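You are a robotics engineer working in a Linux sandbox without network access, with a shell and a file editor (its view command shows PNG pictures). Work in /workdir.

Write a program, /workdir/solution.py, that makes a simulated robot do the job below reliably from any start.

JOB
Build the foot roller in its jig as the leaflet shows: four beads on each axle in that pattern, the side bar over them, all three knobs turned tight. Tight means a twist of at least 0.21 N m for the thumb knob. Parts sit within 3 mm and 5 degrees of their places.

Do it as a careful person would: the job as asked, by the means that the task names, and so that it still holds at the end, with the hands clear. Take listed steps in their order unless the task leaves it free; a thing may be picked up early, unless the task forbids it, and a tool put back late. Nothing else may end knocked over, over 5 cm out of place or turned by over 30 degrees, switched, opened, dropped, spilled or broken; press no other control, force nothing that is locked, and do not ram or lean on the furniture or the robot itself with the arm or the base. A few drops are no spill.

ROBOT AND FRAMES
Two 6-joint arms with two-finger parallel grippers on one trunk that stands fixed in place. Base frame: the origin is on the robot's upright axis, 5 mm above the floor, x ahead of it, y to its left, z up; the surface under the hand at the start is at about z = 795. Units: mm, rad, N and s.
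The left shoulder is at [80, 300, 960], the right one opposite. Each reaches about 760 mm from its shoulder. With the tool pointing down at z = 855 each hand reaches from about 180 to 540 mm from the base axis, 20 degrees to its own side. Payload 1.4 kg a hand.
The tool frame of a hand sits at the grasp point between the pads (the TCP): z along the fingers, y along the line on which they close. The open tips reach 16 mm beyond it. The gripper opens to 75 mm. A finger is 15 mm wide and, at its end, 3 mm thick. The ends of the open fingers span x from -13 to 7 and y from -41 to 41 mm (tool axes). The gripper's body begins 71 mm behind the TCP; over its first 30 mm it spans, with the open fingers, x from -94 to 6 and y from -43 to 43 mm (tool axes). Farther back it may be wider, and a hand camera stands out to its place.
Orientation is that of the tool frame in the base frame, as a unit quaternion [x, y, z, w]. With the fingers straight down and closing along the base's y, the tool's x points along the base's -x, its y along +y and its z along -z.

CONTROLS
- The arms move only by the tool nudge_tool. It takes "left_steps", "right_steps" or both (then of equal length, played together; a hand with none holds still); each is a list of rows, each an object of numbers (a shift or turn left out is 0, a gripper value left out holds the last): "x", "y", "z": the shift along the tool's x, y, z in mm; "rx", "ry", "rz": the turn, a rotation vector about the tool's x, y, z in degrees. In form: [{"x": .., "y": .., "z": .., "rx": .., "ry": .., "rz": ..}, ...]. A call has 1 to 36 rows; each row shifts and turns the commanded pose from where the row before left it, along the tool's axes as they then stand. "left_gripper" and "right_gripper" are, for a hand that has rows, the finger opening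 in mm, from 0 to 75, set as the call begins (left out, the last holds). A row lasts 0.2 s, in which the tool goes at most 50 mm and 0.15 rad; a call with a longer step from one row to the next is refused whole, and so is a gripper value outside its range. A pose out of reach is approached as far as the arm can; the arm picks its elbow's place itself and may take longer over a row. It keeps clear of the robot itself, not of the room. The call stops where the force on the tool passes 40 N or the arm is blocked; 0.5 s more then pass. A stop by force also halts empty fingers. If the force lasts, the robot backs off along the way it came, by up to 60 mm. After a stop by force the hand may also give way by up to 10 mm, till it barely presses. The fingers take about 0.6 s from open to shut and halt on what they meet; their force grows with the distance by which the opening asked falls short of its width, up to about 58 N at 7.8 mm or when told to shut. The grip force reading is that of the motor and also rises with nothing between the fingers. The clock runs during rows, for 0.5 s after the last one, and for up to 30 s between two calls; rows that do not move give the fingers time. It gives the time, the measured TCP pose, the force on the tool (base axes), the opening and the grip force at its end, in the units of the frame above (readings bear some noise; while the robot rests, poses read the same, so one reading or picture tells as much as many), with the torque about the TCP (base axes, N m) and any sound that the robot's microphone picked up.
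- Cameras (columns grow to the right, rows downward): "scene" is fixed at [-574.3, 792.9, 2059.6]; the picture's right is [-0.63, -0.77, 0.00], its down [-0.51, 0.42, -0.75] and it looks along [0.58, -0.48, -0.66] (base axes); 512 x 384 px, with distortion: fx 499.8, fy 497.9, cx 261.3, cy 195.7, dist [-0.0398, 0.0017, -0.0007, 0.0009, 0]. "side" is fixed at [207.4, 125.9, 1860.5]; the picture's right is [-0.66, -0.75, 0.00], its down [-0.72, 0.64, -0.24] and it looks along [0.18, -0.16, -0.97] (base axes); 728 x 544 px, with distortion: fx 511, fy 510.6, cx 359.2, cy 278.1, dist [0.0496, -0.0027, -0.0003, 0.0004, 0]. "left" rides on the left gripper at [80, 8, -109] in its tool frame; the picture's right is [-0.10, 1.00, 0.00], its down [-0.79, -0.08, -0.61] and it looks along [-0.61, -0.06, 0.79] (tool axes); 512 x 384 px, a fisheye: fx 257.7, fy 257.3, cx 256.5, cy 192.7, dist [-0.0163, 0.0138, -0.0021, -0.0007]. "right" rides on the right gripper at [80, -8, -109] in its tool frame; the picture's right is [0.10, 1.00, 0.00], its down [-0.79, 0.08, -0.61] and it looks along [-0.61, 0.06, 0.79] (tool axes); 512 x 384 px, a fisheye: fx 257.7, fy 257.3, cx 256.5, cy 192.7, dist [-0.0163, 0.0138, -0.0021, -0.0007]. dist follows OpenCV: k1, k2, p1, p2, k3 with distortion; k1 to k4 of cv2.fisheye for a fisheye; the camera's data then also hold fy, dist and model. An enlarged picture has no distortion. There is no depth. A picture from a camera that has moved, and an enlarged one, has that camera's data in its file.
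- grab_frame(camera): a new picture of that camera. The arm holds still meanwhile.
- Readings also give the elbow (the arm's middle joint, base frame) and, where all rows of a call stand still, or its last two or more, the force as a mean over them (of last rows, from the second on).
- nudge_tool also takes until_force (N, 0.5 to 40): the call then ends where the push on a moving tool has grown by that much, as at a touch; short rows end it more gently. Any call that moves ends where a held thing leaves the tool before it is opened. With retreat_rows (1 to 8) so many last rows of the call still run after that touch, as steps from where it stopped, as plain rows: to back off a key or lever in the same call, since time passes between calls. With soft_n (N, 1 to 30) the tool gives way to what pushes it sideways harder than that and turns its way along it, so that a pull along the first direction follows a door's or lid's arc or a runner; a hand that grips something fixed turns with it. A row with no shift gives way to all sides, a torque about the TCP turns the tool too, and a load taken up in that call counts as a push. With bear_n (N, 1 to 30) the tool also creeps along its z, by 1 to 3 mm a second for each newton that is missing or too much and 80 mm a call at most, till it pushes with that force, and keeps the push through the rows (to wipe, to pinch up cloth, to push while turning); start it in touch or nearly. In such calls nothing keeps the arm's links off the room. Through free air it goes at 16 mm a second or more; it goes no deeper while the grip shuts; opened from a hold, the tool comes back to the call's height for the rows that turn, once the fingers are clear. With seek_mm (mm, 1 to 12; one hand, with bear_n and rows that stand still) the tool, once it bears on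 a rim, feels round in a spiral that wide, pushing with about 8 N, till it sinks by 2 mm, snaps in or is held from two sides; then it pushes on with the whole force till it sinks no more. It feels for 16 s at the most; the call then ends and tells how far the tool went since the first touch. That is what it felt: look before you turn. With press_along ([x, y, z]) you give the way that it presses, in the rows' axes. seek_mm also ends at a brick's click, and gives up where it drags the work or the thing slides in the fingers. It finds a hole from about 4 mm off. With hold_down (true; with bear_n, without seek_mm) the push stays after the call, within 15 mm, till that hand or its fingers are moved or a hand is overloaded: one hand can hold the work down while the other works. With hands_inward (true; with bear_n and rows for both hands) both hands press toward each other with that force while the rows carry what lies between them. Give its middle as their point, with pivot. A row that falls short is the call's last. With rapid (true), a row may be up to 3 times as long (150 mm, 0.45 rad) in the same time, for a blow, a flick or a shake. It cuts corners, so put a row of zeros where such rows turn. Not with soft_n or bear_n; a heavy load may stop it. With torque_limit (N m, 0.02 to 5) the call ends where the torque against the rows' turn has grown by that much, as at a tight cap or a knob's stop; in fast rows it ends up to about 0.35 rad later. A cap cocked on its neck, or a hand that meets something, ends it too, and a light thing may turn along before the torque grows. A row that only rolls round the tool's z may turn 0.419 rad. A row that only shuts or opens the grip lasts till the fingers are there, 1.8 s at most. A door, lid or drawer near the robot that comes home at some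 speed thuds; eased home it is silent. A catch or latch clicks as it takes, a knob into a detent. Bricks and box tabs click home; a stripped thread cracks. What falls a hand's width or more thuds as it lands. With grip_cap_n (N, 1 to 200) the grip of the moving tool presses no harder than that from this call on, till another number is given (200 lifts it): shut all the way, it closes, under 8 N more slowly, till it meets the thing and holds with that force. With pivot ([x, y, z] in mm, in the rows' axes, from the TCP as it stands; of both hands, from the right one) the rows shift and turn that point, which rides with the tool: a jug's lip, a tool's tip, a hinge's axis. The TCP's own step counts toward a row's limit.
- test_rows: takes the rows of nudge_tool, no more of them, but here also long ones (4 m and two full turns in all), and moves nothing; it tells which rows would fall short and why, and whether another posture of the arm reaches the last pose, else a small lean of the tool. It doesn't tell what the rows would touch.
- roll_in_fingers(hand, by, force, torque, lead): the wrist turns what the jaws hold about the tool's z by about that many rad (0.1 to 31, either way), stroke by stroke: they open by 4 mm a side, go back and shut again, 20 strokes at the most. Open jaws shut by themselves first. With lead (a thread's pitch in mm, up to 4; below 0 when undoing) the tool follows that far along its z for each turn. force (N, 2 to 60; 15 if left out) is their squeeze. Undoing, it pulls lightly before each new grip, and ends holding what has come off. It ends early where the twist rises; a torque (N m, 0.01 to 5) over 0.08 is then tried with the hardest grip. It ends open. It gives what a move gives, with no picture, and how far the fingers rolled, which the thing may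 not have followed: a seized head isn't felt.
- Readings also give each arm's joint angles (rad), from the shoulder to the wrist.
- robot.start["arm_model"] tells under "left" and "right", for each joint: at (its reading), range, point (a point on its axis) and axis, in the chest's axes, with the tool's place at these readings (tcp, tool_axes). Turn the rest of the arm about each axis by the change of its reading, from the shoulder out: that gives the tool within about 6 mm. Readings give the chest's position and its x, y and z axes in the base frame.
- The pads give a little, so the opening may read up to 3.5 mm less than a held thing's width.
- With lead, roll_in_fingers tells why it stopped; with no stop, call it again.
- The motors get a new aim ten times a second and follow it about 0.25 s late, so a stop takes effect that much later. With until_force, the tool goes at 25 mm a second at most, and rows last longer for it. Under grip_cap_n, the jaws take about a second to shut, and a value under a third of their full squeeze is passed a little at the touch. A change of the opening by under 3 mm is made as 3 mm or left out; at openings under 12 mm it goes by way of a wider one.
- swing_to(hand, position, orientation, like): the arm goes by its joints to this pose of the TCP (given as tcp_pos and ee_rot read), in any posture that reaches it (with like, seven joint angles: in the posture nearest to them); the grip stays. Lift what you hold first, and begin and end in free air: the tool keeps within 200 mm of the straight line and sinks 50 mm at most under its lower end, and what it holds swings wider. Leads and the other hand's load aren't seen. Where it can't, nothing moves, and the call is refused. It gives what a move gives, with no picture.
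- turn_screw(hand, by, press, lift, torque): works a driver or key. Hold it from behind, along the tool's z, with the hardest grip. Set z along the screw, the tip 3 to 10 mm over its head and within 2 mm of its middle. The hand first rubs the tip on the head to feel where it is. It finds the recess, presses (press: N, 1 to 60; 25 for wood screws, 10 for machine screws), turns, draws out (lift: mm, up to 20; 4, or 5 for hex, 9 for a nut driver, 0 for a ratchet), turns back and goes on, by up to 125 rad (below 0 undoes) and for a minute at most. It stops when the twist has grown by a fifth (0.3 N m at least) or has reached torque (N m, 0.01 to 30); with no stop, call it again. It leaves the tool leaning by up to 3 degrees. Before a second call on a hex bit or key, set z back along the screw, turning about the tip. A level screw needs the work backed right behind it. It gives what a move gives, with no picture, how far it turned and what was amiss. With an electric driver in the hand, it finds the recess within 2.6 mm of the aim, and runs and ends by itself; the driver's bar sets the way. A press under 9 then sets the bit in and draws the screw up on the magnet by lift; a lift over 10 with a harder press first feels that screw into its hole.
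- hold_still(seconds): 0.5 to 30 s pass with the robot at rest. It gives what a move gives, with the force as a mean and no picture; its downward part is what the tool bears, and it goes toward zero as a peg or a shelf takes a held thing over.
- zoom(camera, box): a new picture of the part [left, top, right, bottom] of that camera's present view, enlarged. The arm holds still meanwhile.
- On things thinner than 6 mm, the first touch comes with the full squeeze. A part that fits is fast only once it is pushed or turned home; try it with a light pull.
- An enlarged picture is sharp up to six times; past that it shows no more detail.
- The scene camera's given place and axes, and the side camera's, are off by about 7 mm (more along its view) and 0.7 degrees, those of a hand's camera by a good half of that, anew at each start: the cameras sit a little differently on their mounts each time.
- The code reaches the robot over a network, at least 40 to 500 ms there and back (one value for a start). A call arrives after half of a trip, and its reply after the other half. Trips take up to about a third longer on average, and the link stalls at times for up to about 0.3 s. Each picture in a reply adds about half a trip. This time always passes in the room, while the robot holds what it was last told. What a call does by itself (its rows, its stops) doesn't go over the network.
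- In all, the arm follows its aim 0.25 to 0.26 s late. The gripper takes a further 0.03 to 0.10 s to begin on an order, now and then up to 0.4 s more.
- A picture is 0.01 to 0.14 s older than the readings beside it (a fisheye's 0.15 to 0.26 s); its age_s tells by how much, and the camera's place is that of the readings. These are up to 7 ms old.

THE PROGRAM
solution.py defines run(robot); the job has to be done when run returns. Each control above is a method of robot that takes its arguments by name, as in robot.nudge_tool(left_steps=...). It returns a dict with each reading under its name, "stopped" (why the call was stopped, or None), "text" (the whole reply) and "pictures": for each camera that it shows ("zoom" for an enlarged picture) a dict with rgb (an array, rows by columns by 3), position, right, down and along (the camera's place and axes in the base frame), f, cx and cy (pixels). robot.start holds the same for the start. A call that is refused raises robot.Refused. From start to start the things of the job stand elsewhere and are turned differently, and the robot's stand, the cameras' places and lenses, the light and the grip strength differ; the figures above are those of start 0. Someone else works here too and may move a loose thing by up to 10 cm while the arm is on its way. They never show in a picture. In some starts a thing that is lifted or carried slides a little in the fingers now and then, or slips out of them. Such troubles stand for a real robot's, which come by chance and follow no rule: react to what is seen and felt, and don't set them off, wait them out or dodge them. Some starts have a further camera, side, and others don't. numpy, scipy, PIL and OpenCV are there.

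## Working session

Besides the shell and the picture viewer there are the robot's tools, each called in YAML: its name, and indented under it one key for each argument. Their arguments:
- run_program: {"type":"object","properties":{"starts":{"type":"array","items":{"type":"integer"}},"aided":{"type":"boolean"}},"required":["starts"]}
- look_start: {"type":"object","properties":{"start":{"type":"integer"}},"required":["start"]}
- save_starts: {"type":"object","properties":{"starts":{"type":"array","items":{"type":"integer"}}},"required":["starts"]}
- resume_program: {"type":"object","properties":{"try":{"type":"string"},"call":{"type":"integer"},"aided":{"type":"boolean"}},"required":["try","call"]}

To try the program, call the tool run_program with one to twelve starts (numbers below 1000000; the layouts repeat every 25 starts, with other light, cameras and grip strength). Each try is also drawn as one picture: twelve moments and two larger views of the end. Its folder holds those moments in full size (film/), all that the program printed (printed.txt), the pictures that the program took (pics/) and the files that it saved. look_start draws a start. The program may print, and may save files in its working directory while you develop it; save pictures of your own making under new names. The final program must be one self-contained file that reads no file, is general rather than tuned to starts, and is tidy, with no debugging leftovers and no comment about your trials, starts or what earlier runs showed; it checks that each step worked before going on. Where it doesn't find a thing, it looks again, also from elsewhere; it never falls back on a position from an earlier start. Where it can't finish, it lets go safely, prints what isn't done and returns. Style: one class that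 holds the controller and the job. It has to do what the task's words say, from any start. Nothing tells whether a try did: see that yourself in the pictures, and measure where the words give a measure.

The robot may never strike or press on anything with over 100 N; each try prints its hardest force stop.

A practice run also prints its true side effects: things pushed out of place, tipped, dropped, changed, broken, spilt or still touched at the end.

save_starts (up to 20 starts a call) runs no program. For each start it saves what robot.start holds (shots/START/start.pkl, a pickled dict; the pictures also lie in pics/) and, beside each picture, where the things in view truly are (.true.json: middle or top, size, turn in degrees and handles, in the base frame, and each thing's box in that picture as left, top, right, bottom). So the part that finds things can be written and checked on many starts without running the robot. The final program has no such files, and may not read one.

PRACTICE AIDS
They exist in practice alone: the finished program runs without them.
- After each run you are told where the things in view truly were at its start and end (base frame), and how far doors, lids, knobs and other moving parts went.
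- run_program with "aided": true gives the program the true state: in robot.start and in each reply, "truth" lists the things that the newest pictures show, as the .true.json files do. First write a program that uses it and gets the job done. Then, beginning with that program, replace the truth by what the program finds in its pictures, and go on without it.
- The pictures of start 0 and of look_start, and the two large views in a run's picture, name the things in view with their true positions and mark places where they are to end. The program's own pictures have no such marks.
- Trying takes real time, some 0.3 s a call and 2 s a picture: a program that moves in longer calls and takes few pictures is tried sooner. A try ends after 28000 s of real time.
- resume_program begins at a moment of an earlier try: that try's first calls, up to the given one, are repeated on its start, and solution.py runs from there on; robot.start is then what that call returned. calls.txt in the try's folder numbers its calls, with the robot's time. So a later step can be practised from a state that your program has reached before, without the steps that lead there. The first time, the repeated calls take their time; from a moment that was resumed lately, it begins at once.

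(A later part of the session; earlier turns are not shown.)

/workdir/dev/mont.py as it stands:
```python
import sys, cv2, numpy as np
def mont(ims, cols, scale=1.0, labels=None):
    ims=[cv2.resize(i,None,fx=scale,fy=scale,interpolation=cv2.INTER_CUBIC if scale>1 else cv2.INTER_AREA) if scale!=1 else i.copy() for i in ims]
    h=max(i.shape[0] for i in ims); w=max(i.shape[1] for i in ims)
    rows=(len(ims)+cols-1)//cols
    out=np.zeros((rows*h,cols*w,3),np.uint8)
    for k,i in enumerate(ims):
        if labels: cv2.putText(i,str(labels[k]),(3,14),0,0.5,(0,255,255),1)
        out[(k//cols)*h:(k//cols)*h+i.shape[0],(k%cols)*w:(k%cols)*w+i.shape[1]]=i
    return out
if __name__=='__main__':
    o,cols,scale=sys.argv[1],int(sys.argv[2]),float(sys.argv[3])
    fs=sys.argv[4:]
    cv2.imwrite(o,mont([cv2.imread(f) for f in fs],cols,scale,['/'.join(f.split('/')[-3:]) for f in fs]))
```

```bash
cd /workdir && ls runs | tail -14; cat dev/x_dev.py dev/x_m.py; cat dev/lib.py; tail -30 runs/029_start28/log.txt | cut -c1-260
```

```text
028_start46
028_start49
029_start26
029_start27
029_start28
029_start29
029_start30
029_start31
029_start32
029_start33
029_start34
029_start37
029_start47
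029_start48


import pickle, time, os, traceback, hashlib
np.set_printoptions(precision=2, suppress=True, linewidth=220)
SHAPES={x.name:x for x in (GROOVED,KNOBBLY,SMOOTH,KNOB,BAR,FRAME)}
def TP(p,az,t): return rigid(tool_turn(az*DEG,t*DEG),p)
def slim(v): return Record(**{k:x for k,x in vars(v).items() if k not in ('tones',)})
def dd(a,b): x=difference(a,b); return '[%.1f %.1f %.1f | %.1f %.1f %.1f]'%(*(x[:3]/DEG),*x[3:])
class Pk(pickle.Pickler):
    def persistent_id(s,o): return o.name if isinstance(o,Record) and hasattr(o,'skin') else None
class Up(pickle.Unpickler):
    def persistent_load(s,n): return SHAPES[n]
def dump(o,p):
    with open(p,'wb') as f: Pk(f).dump(o)
def key_of(r): return hashlib.md5(repr([np.round(r[k],3).tolist() for k in ('left_tcp_pos','right_tcp_pos','left_joint angles')]).encode()).hexdigest()[:10]
def nm(t): return '%s(%.0f,%.0f,%.0f t%.0f)'%(t.shape.name.replace('thumb knob','T').replace('side bar','B')[0],*t.pose[:3,3],np.arccos(np.clip(t.pose[2,2],-1,1))/DEG)
_fit=fit; D=[]
def fit(thing,views,*a,**k):
    f=_fit(thing,views,*a,**k)
    if views and all(v.fisheye is None for v in views) and f.score>=getattr(views[0],'best',Record(score=-1)).score:
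        views[0].best=f; views[0].first=getattr(views[0],'first',thing.pose)
        for i,v in enumerate(views):
            m=rigid(shift=thing.pose[:3,3]); C=stepped(m,f.state[6*i+6:6*i+12])@inv(m) if k.get('anchors') and hasattr(f,'state') else np.eye(4)
            v.fits=[Record(shape=t.shape,pose=C@t.pose,score=f.score) for t in (f,*k.get('anchors',()))]; v.others=list(k.get('others',())); v.start=views[0].first
    return f
def tagged(name):
    g=getattr(FootRollerJob,name)
    def w(s,*a,**k):
        old=s.tag; s.tag=(old+'.' if old else '')+name.replace('first_',''); n=len(s.shots)
        try: return g(s,*a,**k)
        finally:
            for v in s.shots[n:]:
                if hasattr(v,'best'):
                    f=v.best; s.say('  fit@%d'%v.call,v.tag.split('.')[-1],'%.2f'%f.score,dd(f.pose,v.first),*([apply(inv(s.frame.pose),f.pose[:3,3]).round(1),f.state[6:].reshape(-1,6)[:,3:].ravel().round(1)] if len(getattr(f,'state',[]))>6 else [])); del v.best
            s.tag=old
    setattr(FootRollerJob,name,w)
for _n in ('first_tour','tour','take','see_load','height_of','tighten','enter'): tagged(_n)
_print=print
def print(*a,**k):
    _print(*a,**k)
    if 'file' not in k and D: D[0].say('PRINT',*a)
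class Dev(FootRollerJob):
    SKIP=('robot','reply','f','shots','data','moves','views','kept','t0','resumed')
    def __init__(s, robot):
        s.f=open('log.txt','w'); s.shots=[]; s.data=[]; s.moves=[]; s.calls=0; s.tag=''; s.t0=time.time(); s.resumed=robot.start['clock']>0
        if s.resumed:
            s.robot,s.reply=robot,robot.start; vars(s).update(Up(open(open('/workdir/dev/resume.txt').read().strip(),'rb')).load())
            FootRollerJob.note(s,robot.start)
        else: super().__init__(robot)
        s.L,s.R=s.arms; D.append(s)
    def state(s): return {k:v for k,v in vars(s).items() if k not in s.SKIP}
    def checkpoint(s,name=''):
        st=s.state(); st['lenses']={k:{**v,'rgb':np.broadcast_to(np.zeros((1,1,0),np.uint8),(384,512,0))} for k,v in s.lenses.items()}
        dump(st,'ck_%d.pkl'%s.calls); s.say('CK',name)
    def survey(s):
        if s.resumed: return
        p='/workdir/dev/cache/%s.pkl'%key_of(s.robot.start)
        if CACHE and os.path.exists(p):
            st=Up(open(p,'rb')).load()
            for a,b in zip(s.arms,st['arms']):
                a.faults,a.level,a.stations=b.faults,b.level,b.stations
                s.play(a,[solve_joints(a,shifted(a.command,[-30,20*a.side,80]))]+[a.stations[-1]]*4,gap=0)
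            for k in ('things','frame','clutter'): setattr(s,k,st[k])
        else:
            super().survey()
            try: dump(s.state(),p)
            except OSError: pass
        s.say('frame',s.frame.pose[:3,3],round(bearing(s.frame.pose[:3,0])/DEG),round(s.frame.score,2),getattr(s,'miss',0))
    def find_parts(s,views):
        super().find_parts(views); s.flush(); s.say('parts',' '.join(nm(t)+'/%.2f'%t.score for t in s.things))
    def add(s,part):
        s.flush(); s.checkpoint('STEP %d %s t=%.0f'%(len(s.built),part.shape.name,time.time()-s.t0)); super().add(part)
    def take(s,g):
        s.say('take',g.arm.name,nm(g.thing),'lean %.0f head %.0f merit %.1f'%(np.arccos(-g.grip[2,2])/DEG,bearing(g.tool[:3,2]-g.tool[:3,0])/DEG,g.merit)); super().take(g); s.say(' gap',g.arm.gap,'load',dd(inv(g.arm.load.pose),g.grip) if g.thing.shape is BAR else (g.arm.load.pose[:3,2:].T.ravel()))
    def set_down(s,g): s.say('set_down',nm(g.thing)); super().set_down(g)
    def post_lookout(s,w):
        super().post_lookout(w); o=s.partner(w.arm); T=w.goal@w.grip
        s.say(' way lean %.0f head %.0f low %.0f sweep %.0f merit %.1f'%(np.arccos(-T[2,2])/DEG,bearing(T[:3,2]-T[:3,0])/DEG,w.lowest,w.sweep/DEG,w.merit),'eye',(tool_pose(o)@camera_seat(o))[:3,3].round())
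    def settle(s,a,goal,tol,pivot=(0,0,0),tries=10):
        c=s.calls; ok=super().settle(a,goal,tol,pivot,tries); H=rigid(shift=pivot)
        if not ok or 'tighten' not in s.tag: s.say('  settle',ok,s.calls-c,dd(tool_pose(a)@H,goal@H))
        return ok
    def sink(s,a,*k,**kw):
        x=super().sink(a,*k,**kw); s.say('  sink %.1f'%x,s.reply[a.name+'_contact_force']); return x
    def stir(s,a,g):
        c=s.calls; T=tool_pose(a); super().stir(a,g); s.say('  stir',s.calls-c,dd(tool_pose(a),T))
    def twist(s,a,w,ang,**k):
        x=super().twist(a,w,ang,**k); s.say('  twist %.0f %.2f g %.1f'%(ang/DEG,x,a.gap)); return x
    def say(s,*a): print('[%d %.0f]'%(s.calls,s.reply['clock']),*a,file=s.f,flush=True)
    def note(s,o):
        s.calls+=1; before=[a.joints for a in s.arms]; super().note(o)
        s.moves.append((s.calls,s.tag,[(a.aim,a.joints,b,o[a.name+'_contact_force'],o[a.name+'_ft_torque'],a.gap) for a,b in zip(s.arms,before)]))
        if o['stopped']: s.say('STOP',o['stopped'])
        e=s.extra()
        if e: s.say('TEXT',e)
    def extra(s): return ' | '.join(x for x in s.reply['text'].split('\n') if not x.startswith(('left_','right_','chest','clock','right joints','left joints')))
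    def show(s,a,tag=''):
        h=a.name; s.say(tag,'at',tool_pose(a)[:3,3].round(1),'lag',np.round((a.aim-aim_for(a,a.joints,0))*1000).astype(int),'F',s.reply[h+'_contact_force'],'T',s.reply[h+'_ft_torque'],'g',a.gap,s.reply[h+'_grasp_force'])
    def look(s,*a,**k):
        v=super().look(*a,**k); s.calls+=1; v.tag=s.tag; v.call=s.calls; v.fits=[]; s.shots.append(v); return v
    def flush(s):
        s.kept=[]
        for v in s.shots:
            w=slim(v); w.rgb=cv2.imencode('.jpg',v.rgb,[cv2.IMWRITE_JPEG_QUALITY,97,cv2.IMWRITE_JPEG_SAMPLING_FACTOR,cv2.IMWRITE_JPEG_SAMPLING_FACTOR_444])[1] if v.fisheye is None else cv2.imencode('.png',v.rgb)[1]; w.open=cv2.imencode('.png',v.open)[1]; s.kept.append(w)
        s.shots=[]
        with open('views.pkl','ab') as f: Pk(f).dump(s.kept)
        s.kept=[]
    def save(s):
        s.flush(); dump((s.arms,s.data,s.moves),'data.pkl')
CACHE=False
def run(robot):
    d=Dev(robot)
    try: main(d)
    except Exception: d.say(traceback.format_exc()); print(traceback.format_exc()[-300:])
    finally: d.save()
def skip(s,part):
    h=s.height_of(part); part.pose=shifted(part.pose,(h if h<8 else 5.6)*EZ)
Dev.tighten=skip
def line_up(s,arm,goal,rounds):
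    z=apply(inv(s.frame.pose),goal[:3,3])[2]
    if (z<130 or arm.load.shape is BAR) and s.biased!=len(s.built) and len(s.built)%2==0:
        s.biased=len(s.built); goal=shifted(goal,2.5*rot(EZ*s.rng.uniform(0,7))[:,0]); s.say('  BIAS')
    FootRollerJob.line_up(s,arm,goal,rounds)
Dev.line_up=line_up
def fetch(s,part):
    arm=FootRollerJob.fetch(s,part)
    if len(s.built) in s.drops:
        s.drops.remove(len(s.built)); T=tool_pose(arm)
        if part.shape is BAR: s.glide(arm,stepped(T,np.r_[0,0,s.rng.uniform(-.3,.3),s.rng.uniform(-25,5),s.rng.uniform(-40,40),10]),8)
        else:
            for a in np.arange(s.rng.uniform(60,85),0,-5):
                G=stepped(T,np.r_[T[:3,1]*a*DEG,0,0,-10 if part.shape is not KNOB else 10])
                if posture_for(arm,G) is not None and clearance(s.room(arm),arm,posture_for(arm,G),60)>8: s.travel(arm,posture_for(arm,G)); break
            s.say('DROP tilt',a)
        arm.load=None; s.relax(arm,4,gap=70); raise LookupError('test drop')
    return arm
Dev.fetch=fetch
def main(d):
    d.rng=np.random.default_rng(int(key_of(d.robot.start),16)); d.biased=-1
    d.drops=[int(d.rng.choice([8,9,11])),15]+([12] if d.rng.uniform()<.35 else [])
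    d.build(); d.say('END t=%.0f'%(time.time()-d.t0))
import sys, pickle, glob, os
sys.path.insert(0,'/workdir/dev')
from mont import mont
def load_src(g, parts=None):
    for f in sorted(glob.glob('/workdir/src/*.py')):
        if parts is None or os.path.basename(f)[0] in parts:
            exec(compile(open(f).read(),f,'exec'),g)
load_src(globals())
np.set_printoptions(precision=2, suppress=True, linewidth=220)
def ld(p): return pickle.load(open(p,'rb'))
def bgr(v): return np.ascontiguousarray(v.rgb[:,:,::-1])
ALL=(0,1,3,5,8,12,15,18,19,20,22,23)
SH={'grooved roller bead':GROOVED,'knobbly roller bead':KNOBBLY,'smooth roller bead':SMOOTH,'thumb knob':KNOB,'roller side bar':BAR}
def dset(s):
    arms,sp,th,V=ld(f'/workdir/dev/d{s}.pkl'); M={}
    for v in V:
        v.tones=tones_of(v.rgb,1.1 if v.fisheye is None else .6)
        if v.tag=='survey':
            if v.hand not in M: mask_hand(v,camera_seat(arms[v.hand]),2.5); M[v.hand]=v.open
            v.open=M[v.hand]
        else: v.open=np.pad(np.ones(np.array(v.rgb.shape[:2])-8,np.uint8),4)
        v.hands=[(v.tools[h],v.gaps[h]) for h in v.tools] if v.tag!='survey' else []
    return arms,sp,th,V
def draw(v,things,im=None,col=(0,255,0),others=(),k=1):
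    if im is None: im=cv2.resize(bgr(v),None,fx=k,fy=k,interpolation=cv2.INTER_CUBIC)
    for t in things:
        p,_=visible_edges(t,v,others,600)
        for u in project(v,apply(t.pose,p)): cv2.circle(im,tuple(int(x) for x in np.clip(((u+.5)*k-.5)*16,-1e5,1e5)),16,col,-1,cv2.LINE_AA,4)
    return im
def tilt(T): return np.arccos(np.clip(T[2,2],-1,1))/DEG

def rviews(d):
    V=ld(d+'/views.pkl')
    for v in V: v.tones=tones_of(v.rgb,1.1 if v.fisheye is None else .6)
    return V
def untone(im): return np.clip(np.exp(np.nan_to_num(im)@np.linalg.inv(np.float32([[0.3, 1.5, 0], [0.5, -1.5, 1.5], [0.2, 0, -1.5]])))-20,0,255).astype(np.uint8)[:,:,::-1].copy()
def cellxy(p): return (int((p[1]+640)/2),int((p[0]-160)/2))
SHAPES={x.name:x for x in (GROOVED,KNOBBLY,SMOOTH,KNOB,BAR,FRAME)}
class Up(pickle.Unpickler):
    def persistent_load(s,n): return SHAPES[n]
def ld(p): return Up(open(p,'rb')).load()
def vw(run):
    out={}
    with open(f'/workdir/runs/{run}/views.pkl','rb') as f:
        while f.peek(1): out.update({v.call:v for v in Up(f).load()})
    return out
def toned(v):
    if v.rgb.ndim<3: v.rgb,v.open=cv2.imdecode(v.rgb,1),cv2.imdecode(v.open,0)
    if not hasattr(v,'tones'): v.tones=tones_of(v.rgb,1.1 if v.fisheye is None else .6)
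    return v
def ck(run,call):
    c=max(int(f.split('ck_')[1][:-4]) for f in glob.glob(f'/workdir/runs/{run}/ck_*.pkl') if int(f.split('ck_')[1][:-4])<=call); return Record(**ld(f'/workdir/runs/{run}/ck_{c}.pkl'))
def dd(a,b): x=difference(a,b); return '[%.1f %.1f %.1f | %.1f %.1f %.1f]'%(*(x[:3]/DEG),*x[3:])
def drawfit(V,start,f,anchors,others=()):
    out=[]
    for i,v in enumerate(V):
        m=rigid(shift=start[:3,3]); C=stepped(m,f.state[6*i+6:6*i+12])@inv(m) if anchors else np.eye(4)
        T=[Record(shape=t.shape,pose=C@t.pose) for t in (f,*anchors)]
        out.append(np.ascontiguousarray(draw(v,T,others=T+[o for o in others if not any(o is a for a in anchors)])[::-1,::-1]))
    return out
def nm(t): return '%s(%.0f,%.0f,%.0f t%.0f)'%(t.shape.name.replace('thumb knob','T').replace('side bar','B')[0],*t.pose[:3,3],tilt(t.pose))+('/%.2f'%t.score if hasattr(t,'score') else '')
def job(run,call):
    J=FootRollerJob.__new__(FootRollerJob); vars(J).update(vars(ck(run,call))); J.frame.pose=J.frame.pose@SPINS[18*(J.frame.pose[0,1]>0)]; return J
def tours(run):
    T=[]; last=None
    for v in vw(run).values():
        if v.tag=='tour':
            if last!='tour' or (v.hand=='left' and T[-1][-1].hand=='right'): T.append([])
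            T[-1].append(v)
        last=v.tag
    return T
[189 446]   sink 16.3 [-3.0, -1.9, -0.5]
[191 446]   fit@190 see_load 0.52 [0.3 0.8 -0.1 | -0.2 -0.1 -0.6] [  0.   -0.6 131.6] [-0.5 -0.3  0.9 -0.4 -0.1  1.9]
[194 450]   fit@193 see_load 0.58 [-0.2 -0.3 -0.0 | 0.4 -0.2 0.6] [ -0.8  -0.9 125.2] [-0.7 -0.2  0.9 -0.8  0.1  1.2]
[195 453]   settle True 1 [-0.2 0.2 -0.2 | 0.8 -0.7 -0.2]
[196 456]   sink 16.2 [-2.0, -1.2, 0.4]
[198 456]   fit@197 see_load 0.53 [0.2 0.1 0.0 | -0.5 0.8 0.8] [ -0.3   0.  107.3] [-0.9 -0.3  1.1 -0.3 -0.6  0.4]
[203 467]   fit@202 height_of 0.41 [0.2 -0.0 0.0 | 0.5 0.3 1.1] [ 0.3 -0.5 40.1] [-0.4 -0.1  0.5 -0.2 -0.5  0.7]
[203 467] CK STEP 4 knobbly bead t=902
[203 467] take right k(557,-224,18 t28) lean 45 head 13 merit 9.7
[209 492]   settle True 0 [0.1 0.1 0.1 | 0.8 0.1 1.2]
[212 497]   fit@212 see_load 0.53 [0.3 -1.5 -0.2 | 0.6 0.5 1.0]
[212 497]   fit@208 take 0.63 [0.4 -1.2 -0.4 | 1.0 -0.4 -0.7]
[212 497]  gap 40.5 load [-0.69 -0.   -0.73  0.69  0.55  6.55]
[216 512]  way lean 43 head 40 low 9 sweep 0 merit -0.5 eye [270.  66. 158.]
[219 513]   fit@218 see_load 0.48 [-0.3 -0.3 0.1 | 0.4 -1.0 -0.3] [-62.8  -0.1 149.9] [-1.6  0.3  1.  -0.5  0.7  0.3]
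[220 516]   settle True 1 [0.0 0.3 0.5 | -0.0 -0.1 0.6]
[221 519]   sink 15.3 [-1.8, 0.3, 0.6]
[223 519]   fit@222 see_load 0.47 [0.8 1.0 -0.1 | -0.2 0.5 0.1] [-59.7   0.1 132.2] [-1.3  0.1  0.8 -0.4  0.3  0.3]
[224 523]   BIAS
[226 523]   fit@225 see_load 0.51 [-0.6 -0.4 0.1 | 0.8 -1.6 -0.3] [-61.9  -0.1 125. ] [-1.  -0.   0.9 -1.2  1.1  0.7]
[227 526]   settle True 1 [-0.3 -0.4 -0.4 | -0.1 -0.6 0.5]
[228 529]   sink 6.9 [-4.1, -1.5, 4.3]
[230 529]   fit@229 see_load 0.49 [-0.1 -0.2 0.0 | -0.7 0.9 1.0] [-60.4  -1.1 117.4] [-0.7 -0.2  0.9 -0.4  0.2 -0.3]
[239 545]   stir 9 [-0.0 1.0 0.7 | -2.0 0.0 -9.8]
[241 545]   fit@240 see_load 0.49 [0.1 -0.1 -0.0 | 0.6 -0.7 -0.3] [-61.    0.4 107.3] [-1.3 -0.2  0.6 -0.8  1.2 -0. ]
[246 557]   fit@245 height_of 0.36 [0.1 0.2 -0.0 | 0.1 0.1 0.7] [-59.9  -0.1  39.7] [-1.2 -0.3  0.6 -0.8  0.7  0.4]
[246 557] CK STEP 5 knobbly bead t=1069
[246 557] take left k(293,-329,21 t0) lean 55 head -69 merit 7.7
[249 577] PRINT Not done, as it found no way there; nothing moved. Still missing: knobbly bead, grooved bead, knobbly bead, knobbly bead, smooth bead, grooved bead, grooved bead, side bar, thumb knob, thumb knob, thumb knob
[252 590] END t=1097
```

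```bash
cd /workdir && cat src/a_geom.py | sed -n 1,260p
```

```text
"""Builds the foot roller in its jig: twelve beads, the side bar and three thumb knobs.

Lengths are in mm and angles in rad; poses are 4 x 4 matrices. Once the arms are calibrated,
heights count from the table top.
"""
from contextlib import suppress
from itertools import product
from types import SimpleNamespace as Record

import cv2
import numpy as np
from scipy import ndimage, sparse
from scipy.linalg import block_diag
from scipy.optimize import minimize
from scipy.spatial.transform import Rotation

DEG = np.pi / 180
EX, EY, EZ = np.eye(3)


# ---------------------------------------------------------------- poses

def norm(v):
    return np.sqrt(np.sum(np.square(v), axis=-1))


def unit(v):
    return v / (norm(v)[..., None] + 1e-12)


def wrap(angle, period=2 * np.pi):
    return (angle + period / 2) % period - period / 2


def bearing(v):
    return np.arctan2(v[1], v[0])


def angle_between(a, b):
    return np.arccos(np.clip(unit(a) @ unit(b), -1, 1))


def rot(vector):
    return cv2.Rodrigues(np.asarray(vector, float))[0]


def rotvec(matrix):
    return Rotation.from_matrix(matrix).as_rotvec()


def skew(v):
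    return np.cross(np.eye(3), np.asarray(v)[..., None, :])


def rigid(turn=None, shift=(0, 0, 0)):
    pose = np.eye(4)
    if turn is not None:
        pose[:3, :3] = turn
    pose[:3, 3] = shift
    return pose


def inv(pose):
    return rigid(pose[:3, :3].T, -pose[:3, 3] @ pose[:3, :3])


def apply(pose, points):
    return np.asarray(points, float) @ pose[:3, :3].T + pose[:3, 3]


def shifted(pose, shift):
    return rigid(pose[:3, :3], pose[:3, 3] + shift)


def stepped(pose, step):
    """The pose turned about its own origin by step[:3] and shifted by step[3:], in base axes."""
    return rigid(rot(step[:3]) @ pose[:3, :3], pose[:3, 3] + step[3:])


def difference(pose, origin):
    """The step that leads from origin to pose."""
    return np.r_[rotvec(pose[:3, :3] @ origin[:3, :3].T), pose[:3, 3] - origin[:3, 3]]


def tool_turn(heading, lean):
    """Tool axes for fingers that lean out of the downward vertical toward a heading."""
    return rot(EZ * heading) @ rot(-EY * lean) @ np.diag([-1.0, 1.0, -1.0])


# ---------------------------------------------------------------- arms

LINK_WEIGHTS = np.array([13.7, 9.8, 4.4, 9.8])
JOINT_STIFFNESS = np.array([80, 80, 80, 10, 10, 10]) * 1000.0
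# Expected size of an arm's faults. Rows: joint offsets, gear ratios, sag per N m, backlash,
# the camera's seat (turn, shift), and the tilt of the shoulder's seat with the shift of the readings.
FAULT_SPREAD = np.array([[0.02, 0.02, 0.02, 0.05, 0.05, 0.05],
                         [0.003] * 6,
                         [1e-6, 0.002, 0.002, 0.008, 0.008, 1e-6],
                         [0.003, 0.002, 0.001, 0.001, 0.003, 0.003],
                         [0.006, 0.006, 0.006, 4, 4, 4],
                         [0.002, 0.002, 0.002, 25, 25, 25]])
# The most that a joint makes up for the shift of the readings, which tells as the arm straightens.
SHIFT_LIMIT = 0.145


def make_arm(start, name):
    """Link lengths, joint ranges and the camera's seat, out of the robot's own description."""
    model = start["arm_model"][name]
    points, ranges = np.array(model["point"]), np.array(model["range"])
    forearm, yaw_axis = points[4] - points[3], np.array(model["axis"][5])
    wrist = points[5] + yaw_axis * (yaw_axis @ (points[4] - points[5]))
    arm = Record(
        name=name, side=np.sign(points[0][1]),
        base=np.r_[points[0][:2], points[1][2]] + np.round(start["chest position"], -1),
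        lengths=(norm((points[1] - points[0])[:2]), norm(points[3] - points[1]), norm(forearm),
                 norm(wrist - points[4])),
        bend=model["at"][1] + model["at"][3] - np.arctan2(norm(forearm[:2]), forearm[2]),
        tip=np.array(model["tool_axes"]) @ (model["tcp"] - wrist),
        limits=np.array([[-2.5, 2.5], ranges[1], ranges[3], ranges[4], ranges[5] - np.pi / 2, ranges[6]]),
        faults=np.zeros((6, 6)), level=np.eye(4), slack=np.zeros(6), command=read_pose(start, name),
        gap=start[name + "_finger_gap"], load=None)
    arm.mount = inv(arm.command) @ camera_pose(start["pictures"][name])
    arm.joints = arm.aim = arm.home = solve_joints(arm, arm.command)
    arm.signs = np.sign(np.sum(np.delete(model["axis"], 2, axis=0) * chain(arm, arm.joints)[2], axis=1))
    return arm


def read_pose(reply, name):
    return rigid(Rotation.from_quat(reply[name + "_ee_rot"]).as_matrix(), reply[name + "_tcp_pos"])


def chain(arm, q):
    """The tool's pose, and a point and the direction of each joint's axis."""
    reach, upper, fore, link = arm.lengths
    yaw = rot(EZ * q[0])
    shoulder = arm.base + reach * yaw[:, 0]
    elbow = shoulder + upper * (yaw @ rot(EY * q[1]))[:, 2]
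    knuckle = elbow + fore * (yaw @ rot(EY * (q[1] + q[2] - arm.bend)))[:, 2]
    pitch = yaw @ rot(EY * (q[1] + q[2] + q[3]))
    wrist = knuckle + link * pitch[:, 2]
    turn = pitch @ rot(EX * q[4]) @ rot(EZ * q[5])
    return (rigid(turn, wrist + turn @ arm.tip),
            np.array([arm.base, shoulder, elbow, knuckle, wrist, wrist]),
            np.array([EZ, yaw[:, 1], yaw[:, 1], yaw[:, 1], pitch[:, 0], turn[:, 2]]))


def joint_effects(arm, q, point):
    """How each joint turns the tool and shifts a point that rides with it."""
    _, points, axes = chain(arm, q)
    return np.c_[axes, np.cross(axes, point - points)].T


def read_joints(arm, reply):
    """The joint angles that agree best with both the joint readings and the pose reading."""
    q = arm.signs * (np.delete(reply[arm.name + "_joint angles"], 2) - [0, 0, 0, 0, np.pi / 2, 0])
    pose, weight = chain(arm, q)[0], np.array([0.6] * 3 + [0.005] * 3)
    rows = weight[:, None] * joint_effects(arm, q, pose[:3, 3])
    miss = weight * difference(read_pose(reply, arm.name), pose)
    return q + np.linalg.solve(rows.T @ rows + np.eye(6), rows.T @ miss)


def solve_joints(arm, pose):
    """The joint angles for a tool pose; those of the straight arm if it is too far away."""
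    reach, upper, fore, link = arm.lengths
    wrist = apply(pose, -arm.tip) - arm.base
    yaw = bearing(wrist)
    turn = rot(-EZ * yaw) @ pose[:3, :3]
    swing = -np.arcsin(np.clip(turn[1, 2], -1, 1))
    pitch = np.arctan2(turn[0, 2], turn[2, 2]) % (2 * np.pi)
    roll = bearing((rot(-EX * swing) @ rot(-EY * pitch) @ turn)[:, 0])
    out, up = norm(wrist[:2]) - reach - link * np.sin(pitch), wrist[2] - link * np.cos(pitch)
    elbow = np.arccos(np.clip((out ** 2 + up ** 2 - upper ** 2 - fore ** 2) / (2 * upper * fore), -1, 0.999))
    shoulder = np.arctan2(out, up) - np.arctan2(fore * np.sin(elbow), upper + fore * np.cos(elbow))
    return np.array([yaw, shoulder, elbow + arm.bend, pitch - shoulder - elbow - arm.bend, swing, roll])


def joint_room(arm, q):
    """How far each joint is from the ends of its range, and the elbow from being too straight."""
    return np.r_[q - arm.limits[:, 0], arm.limits[:, 1] - q, (q[2] - arm.bend - 0.2) / 2]


def fault_terms(arm, q, slack):
    """What each joint's offset, gear ratio, sag and backlash are multiplied by in this posture."""
    pose, points, axes = chain(arm, q)
    centres = np.vstack([(points[1:4] + points[2:5]) / 2, points[4] + 70 * pose[:3, 2]])
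    load = np.zeros(6)
    for j in range(1, 5):
        moment = LINK_WEIGHTS[j - 1:] @ (centres[j - 1:] - points[j]) / 1000
        load[j] = moment[0] * axes[j][1] - moment[1] * axes[j][0]
    return np.array([np.ones(6), q, load, -slack])


def friction(arm, q):
    """How far each joint trails its aim: the part that stays, and the part that opposes its motion."""
    load = abs(fault_terms(arm, q, arm.slack)[2])
    return (([0, -2, -15, -2, 0, 0] + q * [0, 0, 8, 4, 1, 0]) / 1000,
            ([5, 6, 3, 7, 11, 9.6] + load * [0, 1.7, 2, 9, 5, 0]) / 1000)


def aim_for(arm, q, way, press=0.0):
    """The aim that brings the joints to q, as each moves its way (-1 to 1) and the tool presses down."""
    stays, opposes = friction(arm, q)
    tool = chain(arm, q)[0]
    torque = -press * joint_effects(arm, q, tool[:3, 3])[5]
    if arm.load:
        torque += arm.load.shape.weight * joint_effects(arm, q, (tool @ arm.load.pose)[:3, 3])[5]
    return q + stays + opposes * way + torque / JOINT_STIFFNESS


def true_joints(arm, q, slack):
    shift = np.linalg.solve(joint_effects(arm, q, arm.base), np.r_[0, 0, 0, arm.faults[5, 3:]])
    return q + np.sum(arm.faults[:4] * fault_terms(arm, q, slack), axis=0) + shift / max(abs(shift).max() / SHIFT_LIMIT, 1)


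def shoulder_seat(arm):
    return arm.level @ rigid(rot(arm.faults[5, :3]), arm.base) @ rigid(shift=-arm.base)


def true_pose(arm, q, slack):
    """Where the tool really is when the motors read q."""
    return shoulder_seat(arm) @ chain(arm, true_joints(arm, q, slack))[0]


def tool_pose(arm):
    return true_pose(arm, arm.joints, arm.slack)


def motor_joints(arm, pose, slack=np.zeros(6), rounds=5):
    """What the motors have to read for the tool really to be at a pose."""
    q = goal = solve_joints(arm, inv(shoulder_seat(arm)) @ pose)
    for _ in range(rounds):
        q = q + goal - true_joints(arm, q, slack)
    return q


def posture_for(arm, pose, margin=0.03):
    """Roughly the same, or None if the joints would not be that far inside their ranges."""
    if joint_room(arm, motor_joints(arm, pose, rounds=0) - arm.faults[0]).min() < margin:
        return None
    q = motor_joints(arm, pose, rounds=2)
    return q if joint_room(arm, q).min() > margin else None


def camera_seat(arm):
    return stepped(arm.mount, arm.faults[4])


# ---------------------------------------------------------------- cameras

def camera_pose(picture):
    u, _, vt = np.linalg.svd(np.column_stack([picture["right"], picture["down"], picture["along"]]))
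    return rigid(u @ vt, picture["position"])


def make_view(picture, arm):
    """A hand camera's picture together with the pose that the arm's model gives it."""
    return Record(rgb=picture["rgb"], hand=arm.name, joints=arm.joints, slack=arm.slack, gap=arm.gap,
                  pose=tool_pose(arm) @ camera_seat(arm),
                  focal=np.array([picture["f"], picture.get("fy", picture["f"])]),
                  centre=np.array([picture["cx"], picture["cy"]]) - 0.5,
```

```bash
cd /workdir && sed -n 244,256p runs/029_start28/calls.txt | cut -c1-700; export OMP_NUM_THREADS=1; cat dev/t20.py; python3 dev/t20.py 029_start28 0 245-252;  python3 dev/t20.py 029_start28 1 245-252
```

```text
244 557.2 s nudge_tool
245 557.6 s zoom
246 558.3 s zoom
247 570.4 s nudge_tool
248 571.5 s swing_to
249 576.7 s nudge_tool
250 586.0 s nudge_tool
251 588.3 s nudge_tool
252 589.5 s swing_to
from lib import *
run=sys.argv[1]
arms,data,moves=ld(f'/workdir/runs/{run}/data.pkl')
k=int(sys.argv[2])
for c,tag,m in moves:
    if any(int(x.split('-')[0])<=c<=int(x.split('-')[1]) for x in sys.argv[3:]):
        aim,q,b,F,T,g=m[k]; a=arms[k]; a.load=None
        print(c,tag,(q/DEG).round(0),'lag',((aim-aim_for(a,q,0))*1000).round().astype(int),true_pose(a,q,np.zeros(6))[:3,3].round(),F,g)
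247 take [-50.   1. 125.  -8.  -9.  -4.] lag [-2  1  1 -1 -2 -2] [366. -23. 172.] [0.4, -0.8, 0.9] 51.9
248 take [-50.   1. 125.  -8.  -9.  -4.] lag [-2  1  1 -1 -2 -2] [366. -23. 172.] [-0.8, 0.1, -1.4] 51.9
249 take [-70.  57.  56.   8.  -1.  -1.] lag [ -5  35 -24  25   5  11] [ 290. -325.   81.] [-1.7, 5.4, 0.3] 55.8
250  [ 6.  3. 99. 60. 13. 39.] lag [ 161 -155  171   60    0   86] [382. 320. 195.] [1.5, -0.6, 0.9] 55.8
251  [ 12.  -5. 105.  65.  11.  42.] lag [ 54 -30  59 -17  35  30] [332. 351. 195.] [1.0, 0.3, 0.3] 55.8
252  [ 12.  -5. 105.  64.  11.  42.] lag [ 0  0  0  0 -2  0] [332. 351. 195.] [0.2, -0.2, 0.2] 55.8
247 take [-15.  -5. 108.  63. -14. -43.] lag [-10 -14  19   9   7 -16] [ 327. -360.  190.] [2.0, 0.3, 1.3] 52.4
248 take [-14.  -5. 108.  63. -14. -43.] lag [-2 -1  0  0  1 -1] [ 327. -360.  190.] [0.5, 0.1, 0.6] 52.4
249 take [-14.  -5. 108.  63. -14. -43.] lag [-2 -1  1  0  1 -2] [ 327. -360.  190.] [-0.1, -0.3, 0.5] 52.4
250  [-14.  -5. 108.  63. -14. -43.] lag [-3 -1  0  0  1 -2] [ 327. -359.  190.] [0.9, 0.5, 0.2] 52.4
251  [-14.  -5. 108.  63. -14. -43.] lag [-3 -1  0  0  1 -2] [ 327. -359.  190.] [0.3, 0.0, 0.3] 52.4
252  [-14.  -5. 108.  63. -14. -43.] lag [-2 -1  1  0  1 -2] [ 327. -359.  190.] [0.6, -0.7, 1.3] 52.4
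```

```bash
cd /workdir && for s in 30 48; do echo == $s; grep -n "STEP 12" runs/029_start$s/log.txt; sed -n '/STEP 12/,$p' runs/029_start$s/log.txt | grep -E "take |set_down|PRINT|parts|DROP" | grep -v fit@ | head -24 | cut -c1-200; grep frame runs/029_start$s/log.txt | head -1; done; grep -h -A12 "STEP 12" runs/02[3-7]_start5/log.txt runs/02[3-7]_start23/log.txt | grep -E "take |set_down|way" | grep -v fit@
```

```text
== 30
223:[627 1209] CK STEP 12 side bar t=2102
[627 1209] take left B(451,-48,24 t0) lean 30 head -90 merit 11.1
[636 1234] set_down B(400,160,16 t0)
[642 1249] take left B(400,160,16 t0) lean 0 head -30 merit 9.5
[649 1265] set_down B(400,160,16 t0)
[655 1276] take left B(400,160,16 t0) lean 0 head -30 merit 9.5
[662 1290] set_down B(400,160,16 t0)
[668 1302] take left B(400,160,16 t0) lean 0 head -30 merit 9.5
[675 1315] set_down B(400,160,16 t0)
[681 1326] take left B(400,160,16 t0) lean 0 head -30 merit 9.5
[688 1340] set_down B(400,160,16 t0)
[694 1351] take left B(400,160,16 t0) lean 0 head -30 merit 9.5
[701 1365] set_down B(400,160,16 t0)
[707 1376] PRINT Looking again, as the side bar doesn't come to lie as it is needed.
[815 1586] parts B(398,160,16 t0)/0.67 T(492,-271,19 t0)/0.61 T(344,-8,10 t0)/0.60 T(343,105,12 t64)/0.54
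[815 1586] take left B(398,160,16 t0) lean 0 head -30 merit 9.7
[824 1633] set_down B(400,160,16 t0)
[830 1644] take left B(400,160,16 t0) lean 0 head -30 merit 9.5
[837 1658] set_down B(400,160,16 t0)
[843 1670] take left B(400,160,16 t0) lean 0 head -30 merit 9.5
[850 1683] set_down B(400,160,16 t0)
[856 1695] take left B(400,160,16 t0) lean 0 head -30 merit 9.5
[863 1708] set_down B(400,160,16 t0)
[869 1720] take left B(400,160,16 t0) lean 0 head -30 merit 9.5
[876 1734] set_down B(400,160,16 t0)
[70 123] frame [549.21 -47.84  23.04] 90 0.59 0
== 48
232:[754 1340] CK STEP 12 side bar t=2319
[754 1340] take right B(440,-132,16 t0) lean 0 head -2 merit 9.3
[763 1365] set_down B(440,-280,16 t0)
[769 1378] take right B(440,-280,16 t0) lean 0 head 0 merit 9.5
[776 1390] set_down B(440,-280,16 t0)
[782 1401] take right B(440,-280,16 t0) lean 0 head 0 merit 9.5
[789 1413] set_down B(440,-280,16 t0)
[795 1424] take right B(440,-280,16 t0) lean 0 head 0 merit 9.5
[802 1436] set_down B(440,-280,16 t0)
[808 1447] take right B(440,-280,16 t0) lean 0 head 0 merit 9.5
[815 1459] set_down B(440,-280,16 t0)
[821 1469] take right B(440,-280,16 t0) lean 0 head 0 merit 9.5
[829 1482] set_down B(440,-280,16 t0)
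[835 1493] PRINT Looking again, as the side bar doesn't come to lie as it is needed.
[945 1690] parts B(439,-281,16 t0)/0.66 T(402,19,20 t0)/0.62 T(472,149,20 t0)/0.62 T(384,-28,19 t0)/0.57
[945 1690] take right B(439,-281,16 t0) lean 0 head -0 merit 9.2
[952 1725] set_down B(440,-280,16 t0)
[958 1735] take right B(440,-280,16 t0) lean 0 head 0 merit 9.5
[965 1748] set_down B(440,-280,16 t0)
[971 1759] take right B(440,-280,16 t0) lean 0 head 0 merit 9.5
[980 1773] set_down B(440,-280,16 t0)
[986 1784] take right B(440,-280,16 t0) lean 0 head 0 merit 9.5
[993 1797] set_down B(440,-280,16 t0)
[999 1807] take right B(440,-280,16 t0) lean 0 head 0 merit 9.5
[1006 1820] set_down B(440,-280,16 t0)
[70 112] frame [575.91 -35.61  23.04] 94 0.58 0
[500 937] take left B(451,-45,25 t0) lean 55 head -90 merit -11.3
[509 965]  way lean 60 head -90 low 0 sweep 0 merit -14.6 eye [ 296. -110.  244.]
[526 960] take left B(436,-131,17 t0) lean 55 head -2 merit -18.4
[536 991]  way lean 63 head -86 low 0 sweep 0 merit -20.7 eye [317. -98. 252.]
```

```bash
cd /workdir && cat dev/t43.py; cat dev/ed.py; for s in 27 32; do echo == $s; grep -n -B8 -A3 "missed" runs/029_start$s/log.txt | cut -c1-330; done
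```

```text
from lib import *
import time
rng=np.random.default_rng(int(sys.argv[1]))
runs=['023_start%d'%s for s in (2,3,4,7,22,23)]
for n in range(int(sys.argv[2])):
    run=runs[rng.integers(6)]
    cks=sorted(int(f.split('ck_')[1][:-4]) for f in glob.glob(f'/workdir/runs/{run}/ck_*.pkl')); k=rng.choice([1,4,7,10,11,13,14,15])
    J=job(run,cks[k]); shape,x,z=STEPS[k]; part=Record(shape=shape,pose=J.frame.pose@rigid(shift=(x,0,z)))
    J.built=[Record(shape=s,pose=J.frame.pose@rigid(shift=(x,0,z))) for s,x,z in STEPS[:k]]
    ways=holds(J.room(),J.arms,part); rest=[t for t in J.things if t.shape is not shape]; org=[t for t in J.things if t.shape is shape]
    for m in range(5):
        while 1:
            o=org[rng.integers(len(org))].pose[:3,3]; f=rng.uniform()**2
            p=(o*(1-f)+f*part.pose[:3,3]+rng.normal(0,45,3))*[1,1,0]; p[2]=floor_at(J.frame,p)
            ti=rng.choice([0,65,90,180] if shape is KNOB else [0,90,90])
            t=Record(shape=shape,pose=lying_at(shape,p,[ti],36)[rng.integers(36 if ti%180 else 1)]); J.things=rest
            d=thing_distance(t,J.room().points).min()
            if d>0 and on_board(J.frame,p+230*J.frame.pose[:3,1])>-270: break
        J.things=rest+[t]; t0=time.time(); s=nm(t)+' d%.0f '%d+str(apply(inv(J.frame.pose),p)[:2].round())
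        for it in range(4):
            try: mv=J.next_move(shape,ways)
            except LookupError: s+=' FAIL %s %d ax %s'%(run,k,t.pose[:3,2]); break
            g=mv.lift; s+=' | %s w%d g%d m%.0f'%(nm(g.thing)[0],g.width,g.gap-g.width,g.merit)
            if not mv.drop: break
            q=mv.drop.thing; s+=' ->t%.0f %s'%(tilt(q.pose),'' if mv.helps else 'nohelp')
            if .85<q.pose[2,2]<.99: q.pose=rigid(shift=(*q.pose[:2,3],BOARD+q.shape.foot))
            J.things=[x for x in J.things if x is not g.thing]+[q]
        print(s,'%.0fs'%(time.time()-t0),flush=True)
class F:
    def __init__(s,n):
        import glob; s.p=glob.glob('/workdir/src/%s_*.py'%n)[0] if len(n)==1 else '/workdir/dev/'+n; s.t=open(s.p).read()
    def __enter__(s): return s
    def __exit__(s,e,*a):
        if not e: open(s.p,'w').write(s.t)
    def sub(s,a,b):
        assert a in s.t,a; s.t=s.t.replace(a,b)
    def span(s,a,b,c):
        i=s.t.index(a); j=s.t.index(b,i+1) if b else len(s.t); s.t=s.t[:i]+c+s.t[j:]
== 27
146-[475 897]   settle True 1 [-0.3 0.5 0.9 | -0.4 0.1 -0.2]
147-[476 900]   sink 14.5 [-1.2, -0.5, -0.4]
148-[478 900]   fit@477 see_load 0.42 [0.2 -0.1 0.1 | -0.0 0.6 0.8] [-59.6   0.3 109.1] [-0.2  1.1  0.6 -1.1  0.9 -0.2]
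149-[483 909]   fit@482 height_of 0.28 [-0.1 0.2 -0.0 | -0.3 0.2 0.4] [-59.8   0.3  65.4] [ 0.5  0.6 -0.  -0.5  1.6  0.4]
150-[483 909] CK STEP 8 knobbly bead t=1673
151-[483 909] take right k(293,-378,18 t31) lean 30 head -101 merit -0.3
152-[500 945]   settle False 10 [-0.4 -1.5 0.0 | 5.1 -1.0 3.6]
153-[503 951]   fit@489 take 0.65 [-0.5 0.6 -0.6 | 0.3 -1.9 0.1]
154:[503 951] PRINT Looking again, as the fingers missed the knobbly bead.
155-[508 961]   fit@507 height_of 0.15 [0.1 -0.0 0.0 | -0.1 -0.1 -1.8] [59.9  0.1 63.2] [ 0.4  0.5 -1.1  0.2  1.1  1.3]
156-[510 961]   fit@509 height_of 0.14 [0.1 -0.0 0.0 | -0.1 -0.1 -1.7] [59.9  0.1 63.3] [ 0.4  0.5 -1.1  0.4  1.1  1.1]
157-[606 1146] parts B(368,-97,24 t0)/0.68 T(325,-302,19 t0)/0.67 s(279,218,12 t0)/0.67 T(302,-31,20 t0)/0.67 k(286,-372,18 t22)/0.64 g(384,247,12 t0)/0.54 T(537,96,10 t0)/0.54 g(279,-243,19 t30)/0.49
158-[606 1146] take right k(286,-372,18 t22) lean 30 head -107 merit 2.7
159-[611 1186]   settle True 0 [-0.7 0.2 0.2 | -1.1 -1.4 -1.0]
160-[614 1192]   fit@610 take 0.59 [-0.6 0.8 -0.4 | 1.1 -1.7 -0.4]
161:[614 1192] PRINT Looking again, as the fingers missed the knobbly bead.
162-[619 1202]   fit@618 height_of 0.15 [-0.0 -0.0 -0.0 | -0.0 -0.1 -1.9] [59.9  0.  63.1] [ 0.4  1.1 -0.1 -0.6  1.3  1.2]
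163-[621 1202]   fit@620 height_of 0.16 [-0.0 -0.0 -0.0 | 0.0 -0.1 -1.9] [59.9 -0.  63.1] [ 0.4  1.1 -0.1 -0.7  1.3  1.2]
164-[719 1391] parts B(368,-97,25 t0)/0.69 T(302,-30,20 t0)/0.67 s(279,218,12 t0)/0.66 k(275,-412,20 t88)/0.65 T(325,-302,19 t0)/0.65 g(384,247,12 t0)/0.50 T(537,96,10 t0)/0.50 g(279,-243,19 t30)/0.48
== 32
157-[591 1317]   settle True 2 [-0.1 0.5 -0.8 | -0.0 -0.8 1.2]
158-[592 1320]   sink 13.4 [-0.2, 0.1, 1.1]
159-[594 1320]   fit@593 see_load 0.42 [1.9 -0.7 -0.1 | -0.1 -0.0 0.2] [-60.4  -0.1 110.8] [-0.2  0.1  0.4 -1.3  1.5  0.3]
160-[599 1331]   fit@598 height_of 0.43 [0.1 0.2 -0.0 | -0.3 -0.3 0.4] [-60.3   0.3  65.4] [-1.   0.8  1.1 -1.   1.   0.3]
161-[599 1331] CK STEP 8 knobbly bead t=2083
162-[599 1331] take right k(606,-435,22 t87) lean 40 head -18 merit 7.7
163-[615 1369]   settle False 10 [-0.8 -6.5 0.9 | 26.8 1.2 33.8]
164-[618 1376]   fit@604 take 0.54 [0.2 0.4 -0.1 | -1.5 -0.2 -0.6]
165:[618 1376] PRINT Looking again, as the fingers missed the knobbly bead.
166-[622 1382]   fit@621 height_of 0.14 [0.0 -0.0 -0.0 | -0.1 0.1 -1.8] [60.1  0.1 63.2] [ 0.5  2.3 -0.5 -0.7  0.5  0.1]
167-[624 1382]   fit@623 height_of 0.14 [0.0 -0.0 -0.0 | -0.1 0.1 -1.7] [60.   0.1 63.3] [ 0.5  2.3 -0.5 -0.5  0.5 -0.1]
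168-[728 1609] parts T(409,42,19 t0)/0.70 s(491,138,22 t0)/0.70 T(352,-292,20 t0)/0.68 T(458,23,19 t0)/0.67 B(424,-114,24 t0)/0.67 k(608,-425,21 t93)/0.65 g(293,-405,17 t18)/0.52 g(430,267,12 t0)/0.49
169-[728 1609] take right k(608,-425,21 t93) lean 40 head -13 merit 9.6
170-[742 1662]   settle False 10 [-1.9 -7.9 -0.2 | 25.3 -6.0 36.3]
171-[745 1669]   fit@731 take 0.52 [0.1 0.4 -0.2 | 0.0 0.5 0.1]
172:[745 1669] PRINT Looking again, as the fingers missed the knobbly bead.
173-[749 1675]   fit@748 height_of 0.14 [-0.0 -0.0 0.0 | -0.1 0.1 -1.8] [60.1  0.1 63.2] [-0.5  1.4  1.  -0.4 -0.  -0.6]
174-[751 1675]   fit@750 height_of 0.15 [-0.0 -0.0 0.0 | -0.0 -0.0 -1.9] [60.  -0.  63.1] [-0.5  1.4  1.  -0.8  0.5 -0.3]
175-[853 1900] parts B(423,-113,24 t0)/0.73 T(408,42,19 t0)/0.68 T(457,23,19 t0)/0.67 T(352,-291,20 t0)/0.67 s(491,137,21 t0)/0.66 k(609,-425,20 t93)/0.66 g(293,-405,18 t18)/0.50 g(431,267,12 t0)/0.48
176-[853 1900] take right k(609,-425,20 t93) lean 40 head -13 merit 9.2
177-[867 1953]   settle False 10 [-1.8 -5.0 -0.3 | 18.9 -3.2 23.8]
178-[870 1959]   fit@856 take 0.53 [0.1 0.6 -0.1 | -1.2 1.1 0.9]
179:[870 1959] PRINT Looking again, as the fingers missed the knobbly bead.
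180-[874 1966]   fit@873 height_of 0.12 [0.0 0.0 0.0 | -0.0 -0.0 -1.7] [60.   0.  63.3] [ 0.7  2.2  0.1  0.2 -2.5 -1.1]
181-[876 1966]   fit@875 height_of 0.12 [-0.0 -0.0 0.0 | -0.1 0.0 -1.7] [60.   0.1 63.3] [ 0.7  2.3  0.1  0.  -2.6 -0.9]
182-[978 2191] parts k(609,-425,22 t93)/0.73 s(492,138,21 t0)/0.70 T(458,23,20 t0)/0.67 B(423,-114,25 t0)/0.67 T(409,42,19 t0)/0.67 T(352,-291,19 t0)/0.66 g(293,-405,17 t18)/0.53 g(430,267,12 t0)/0.46
```

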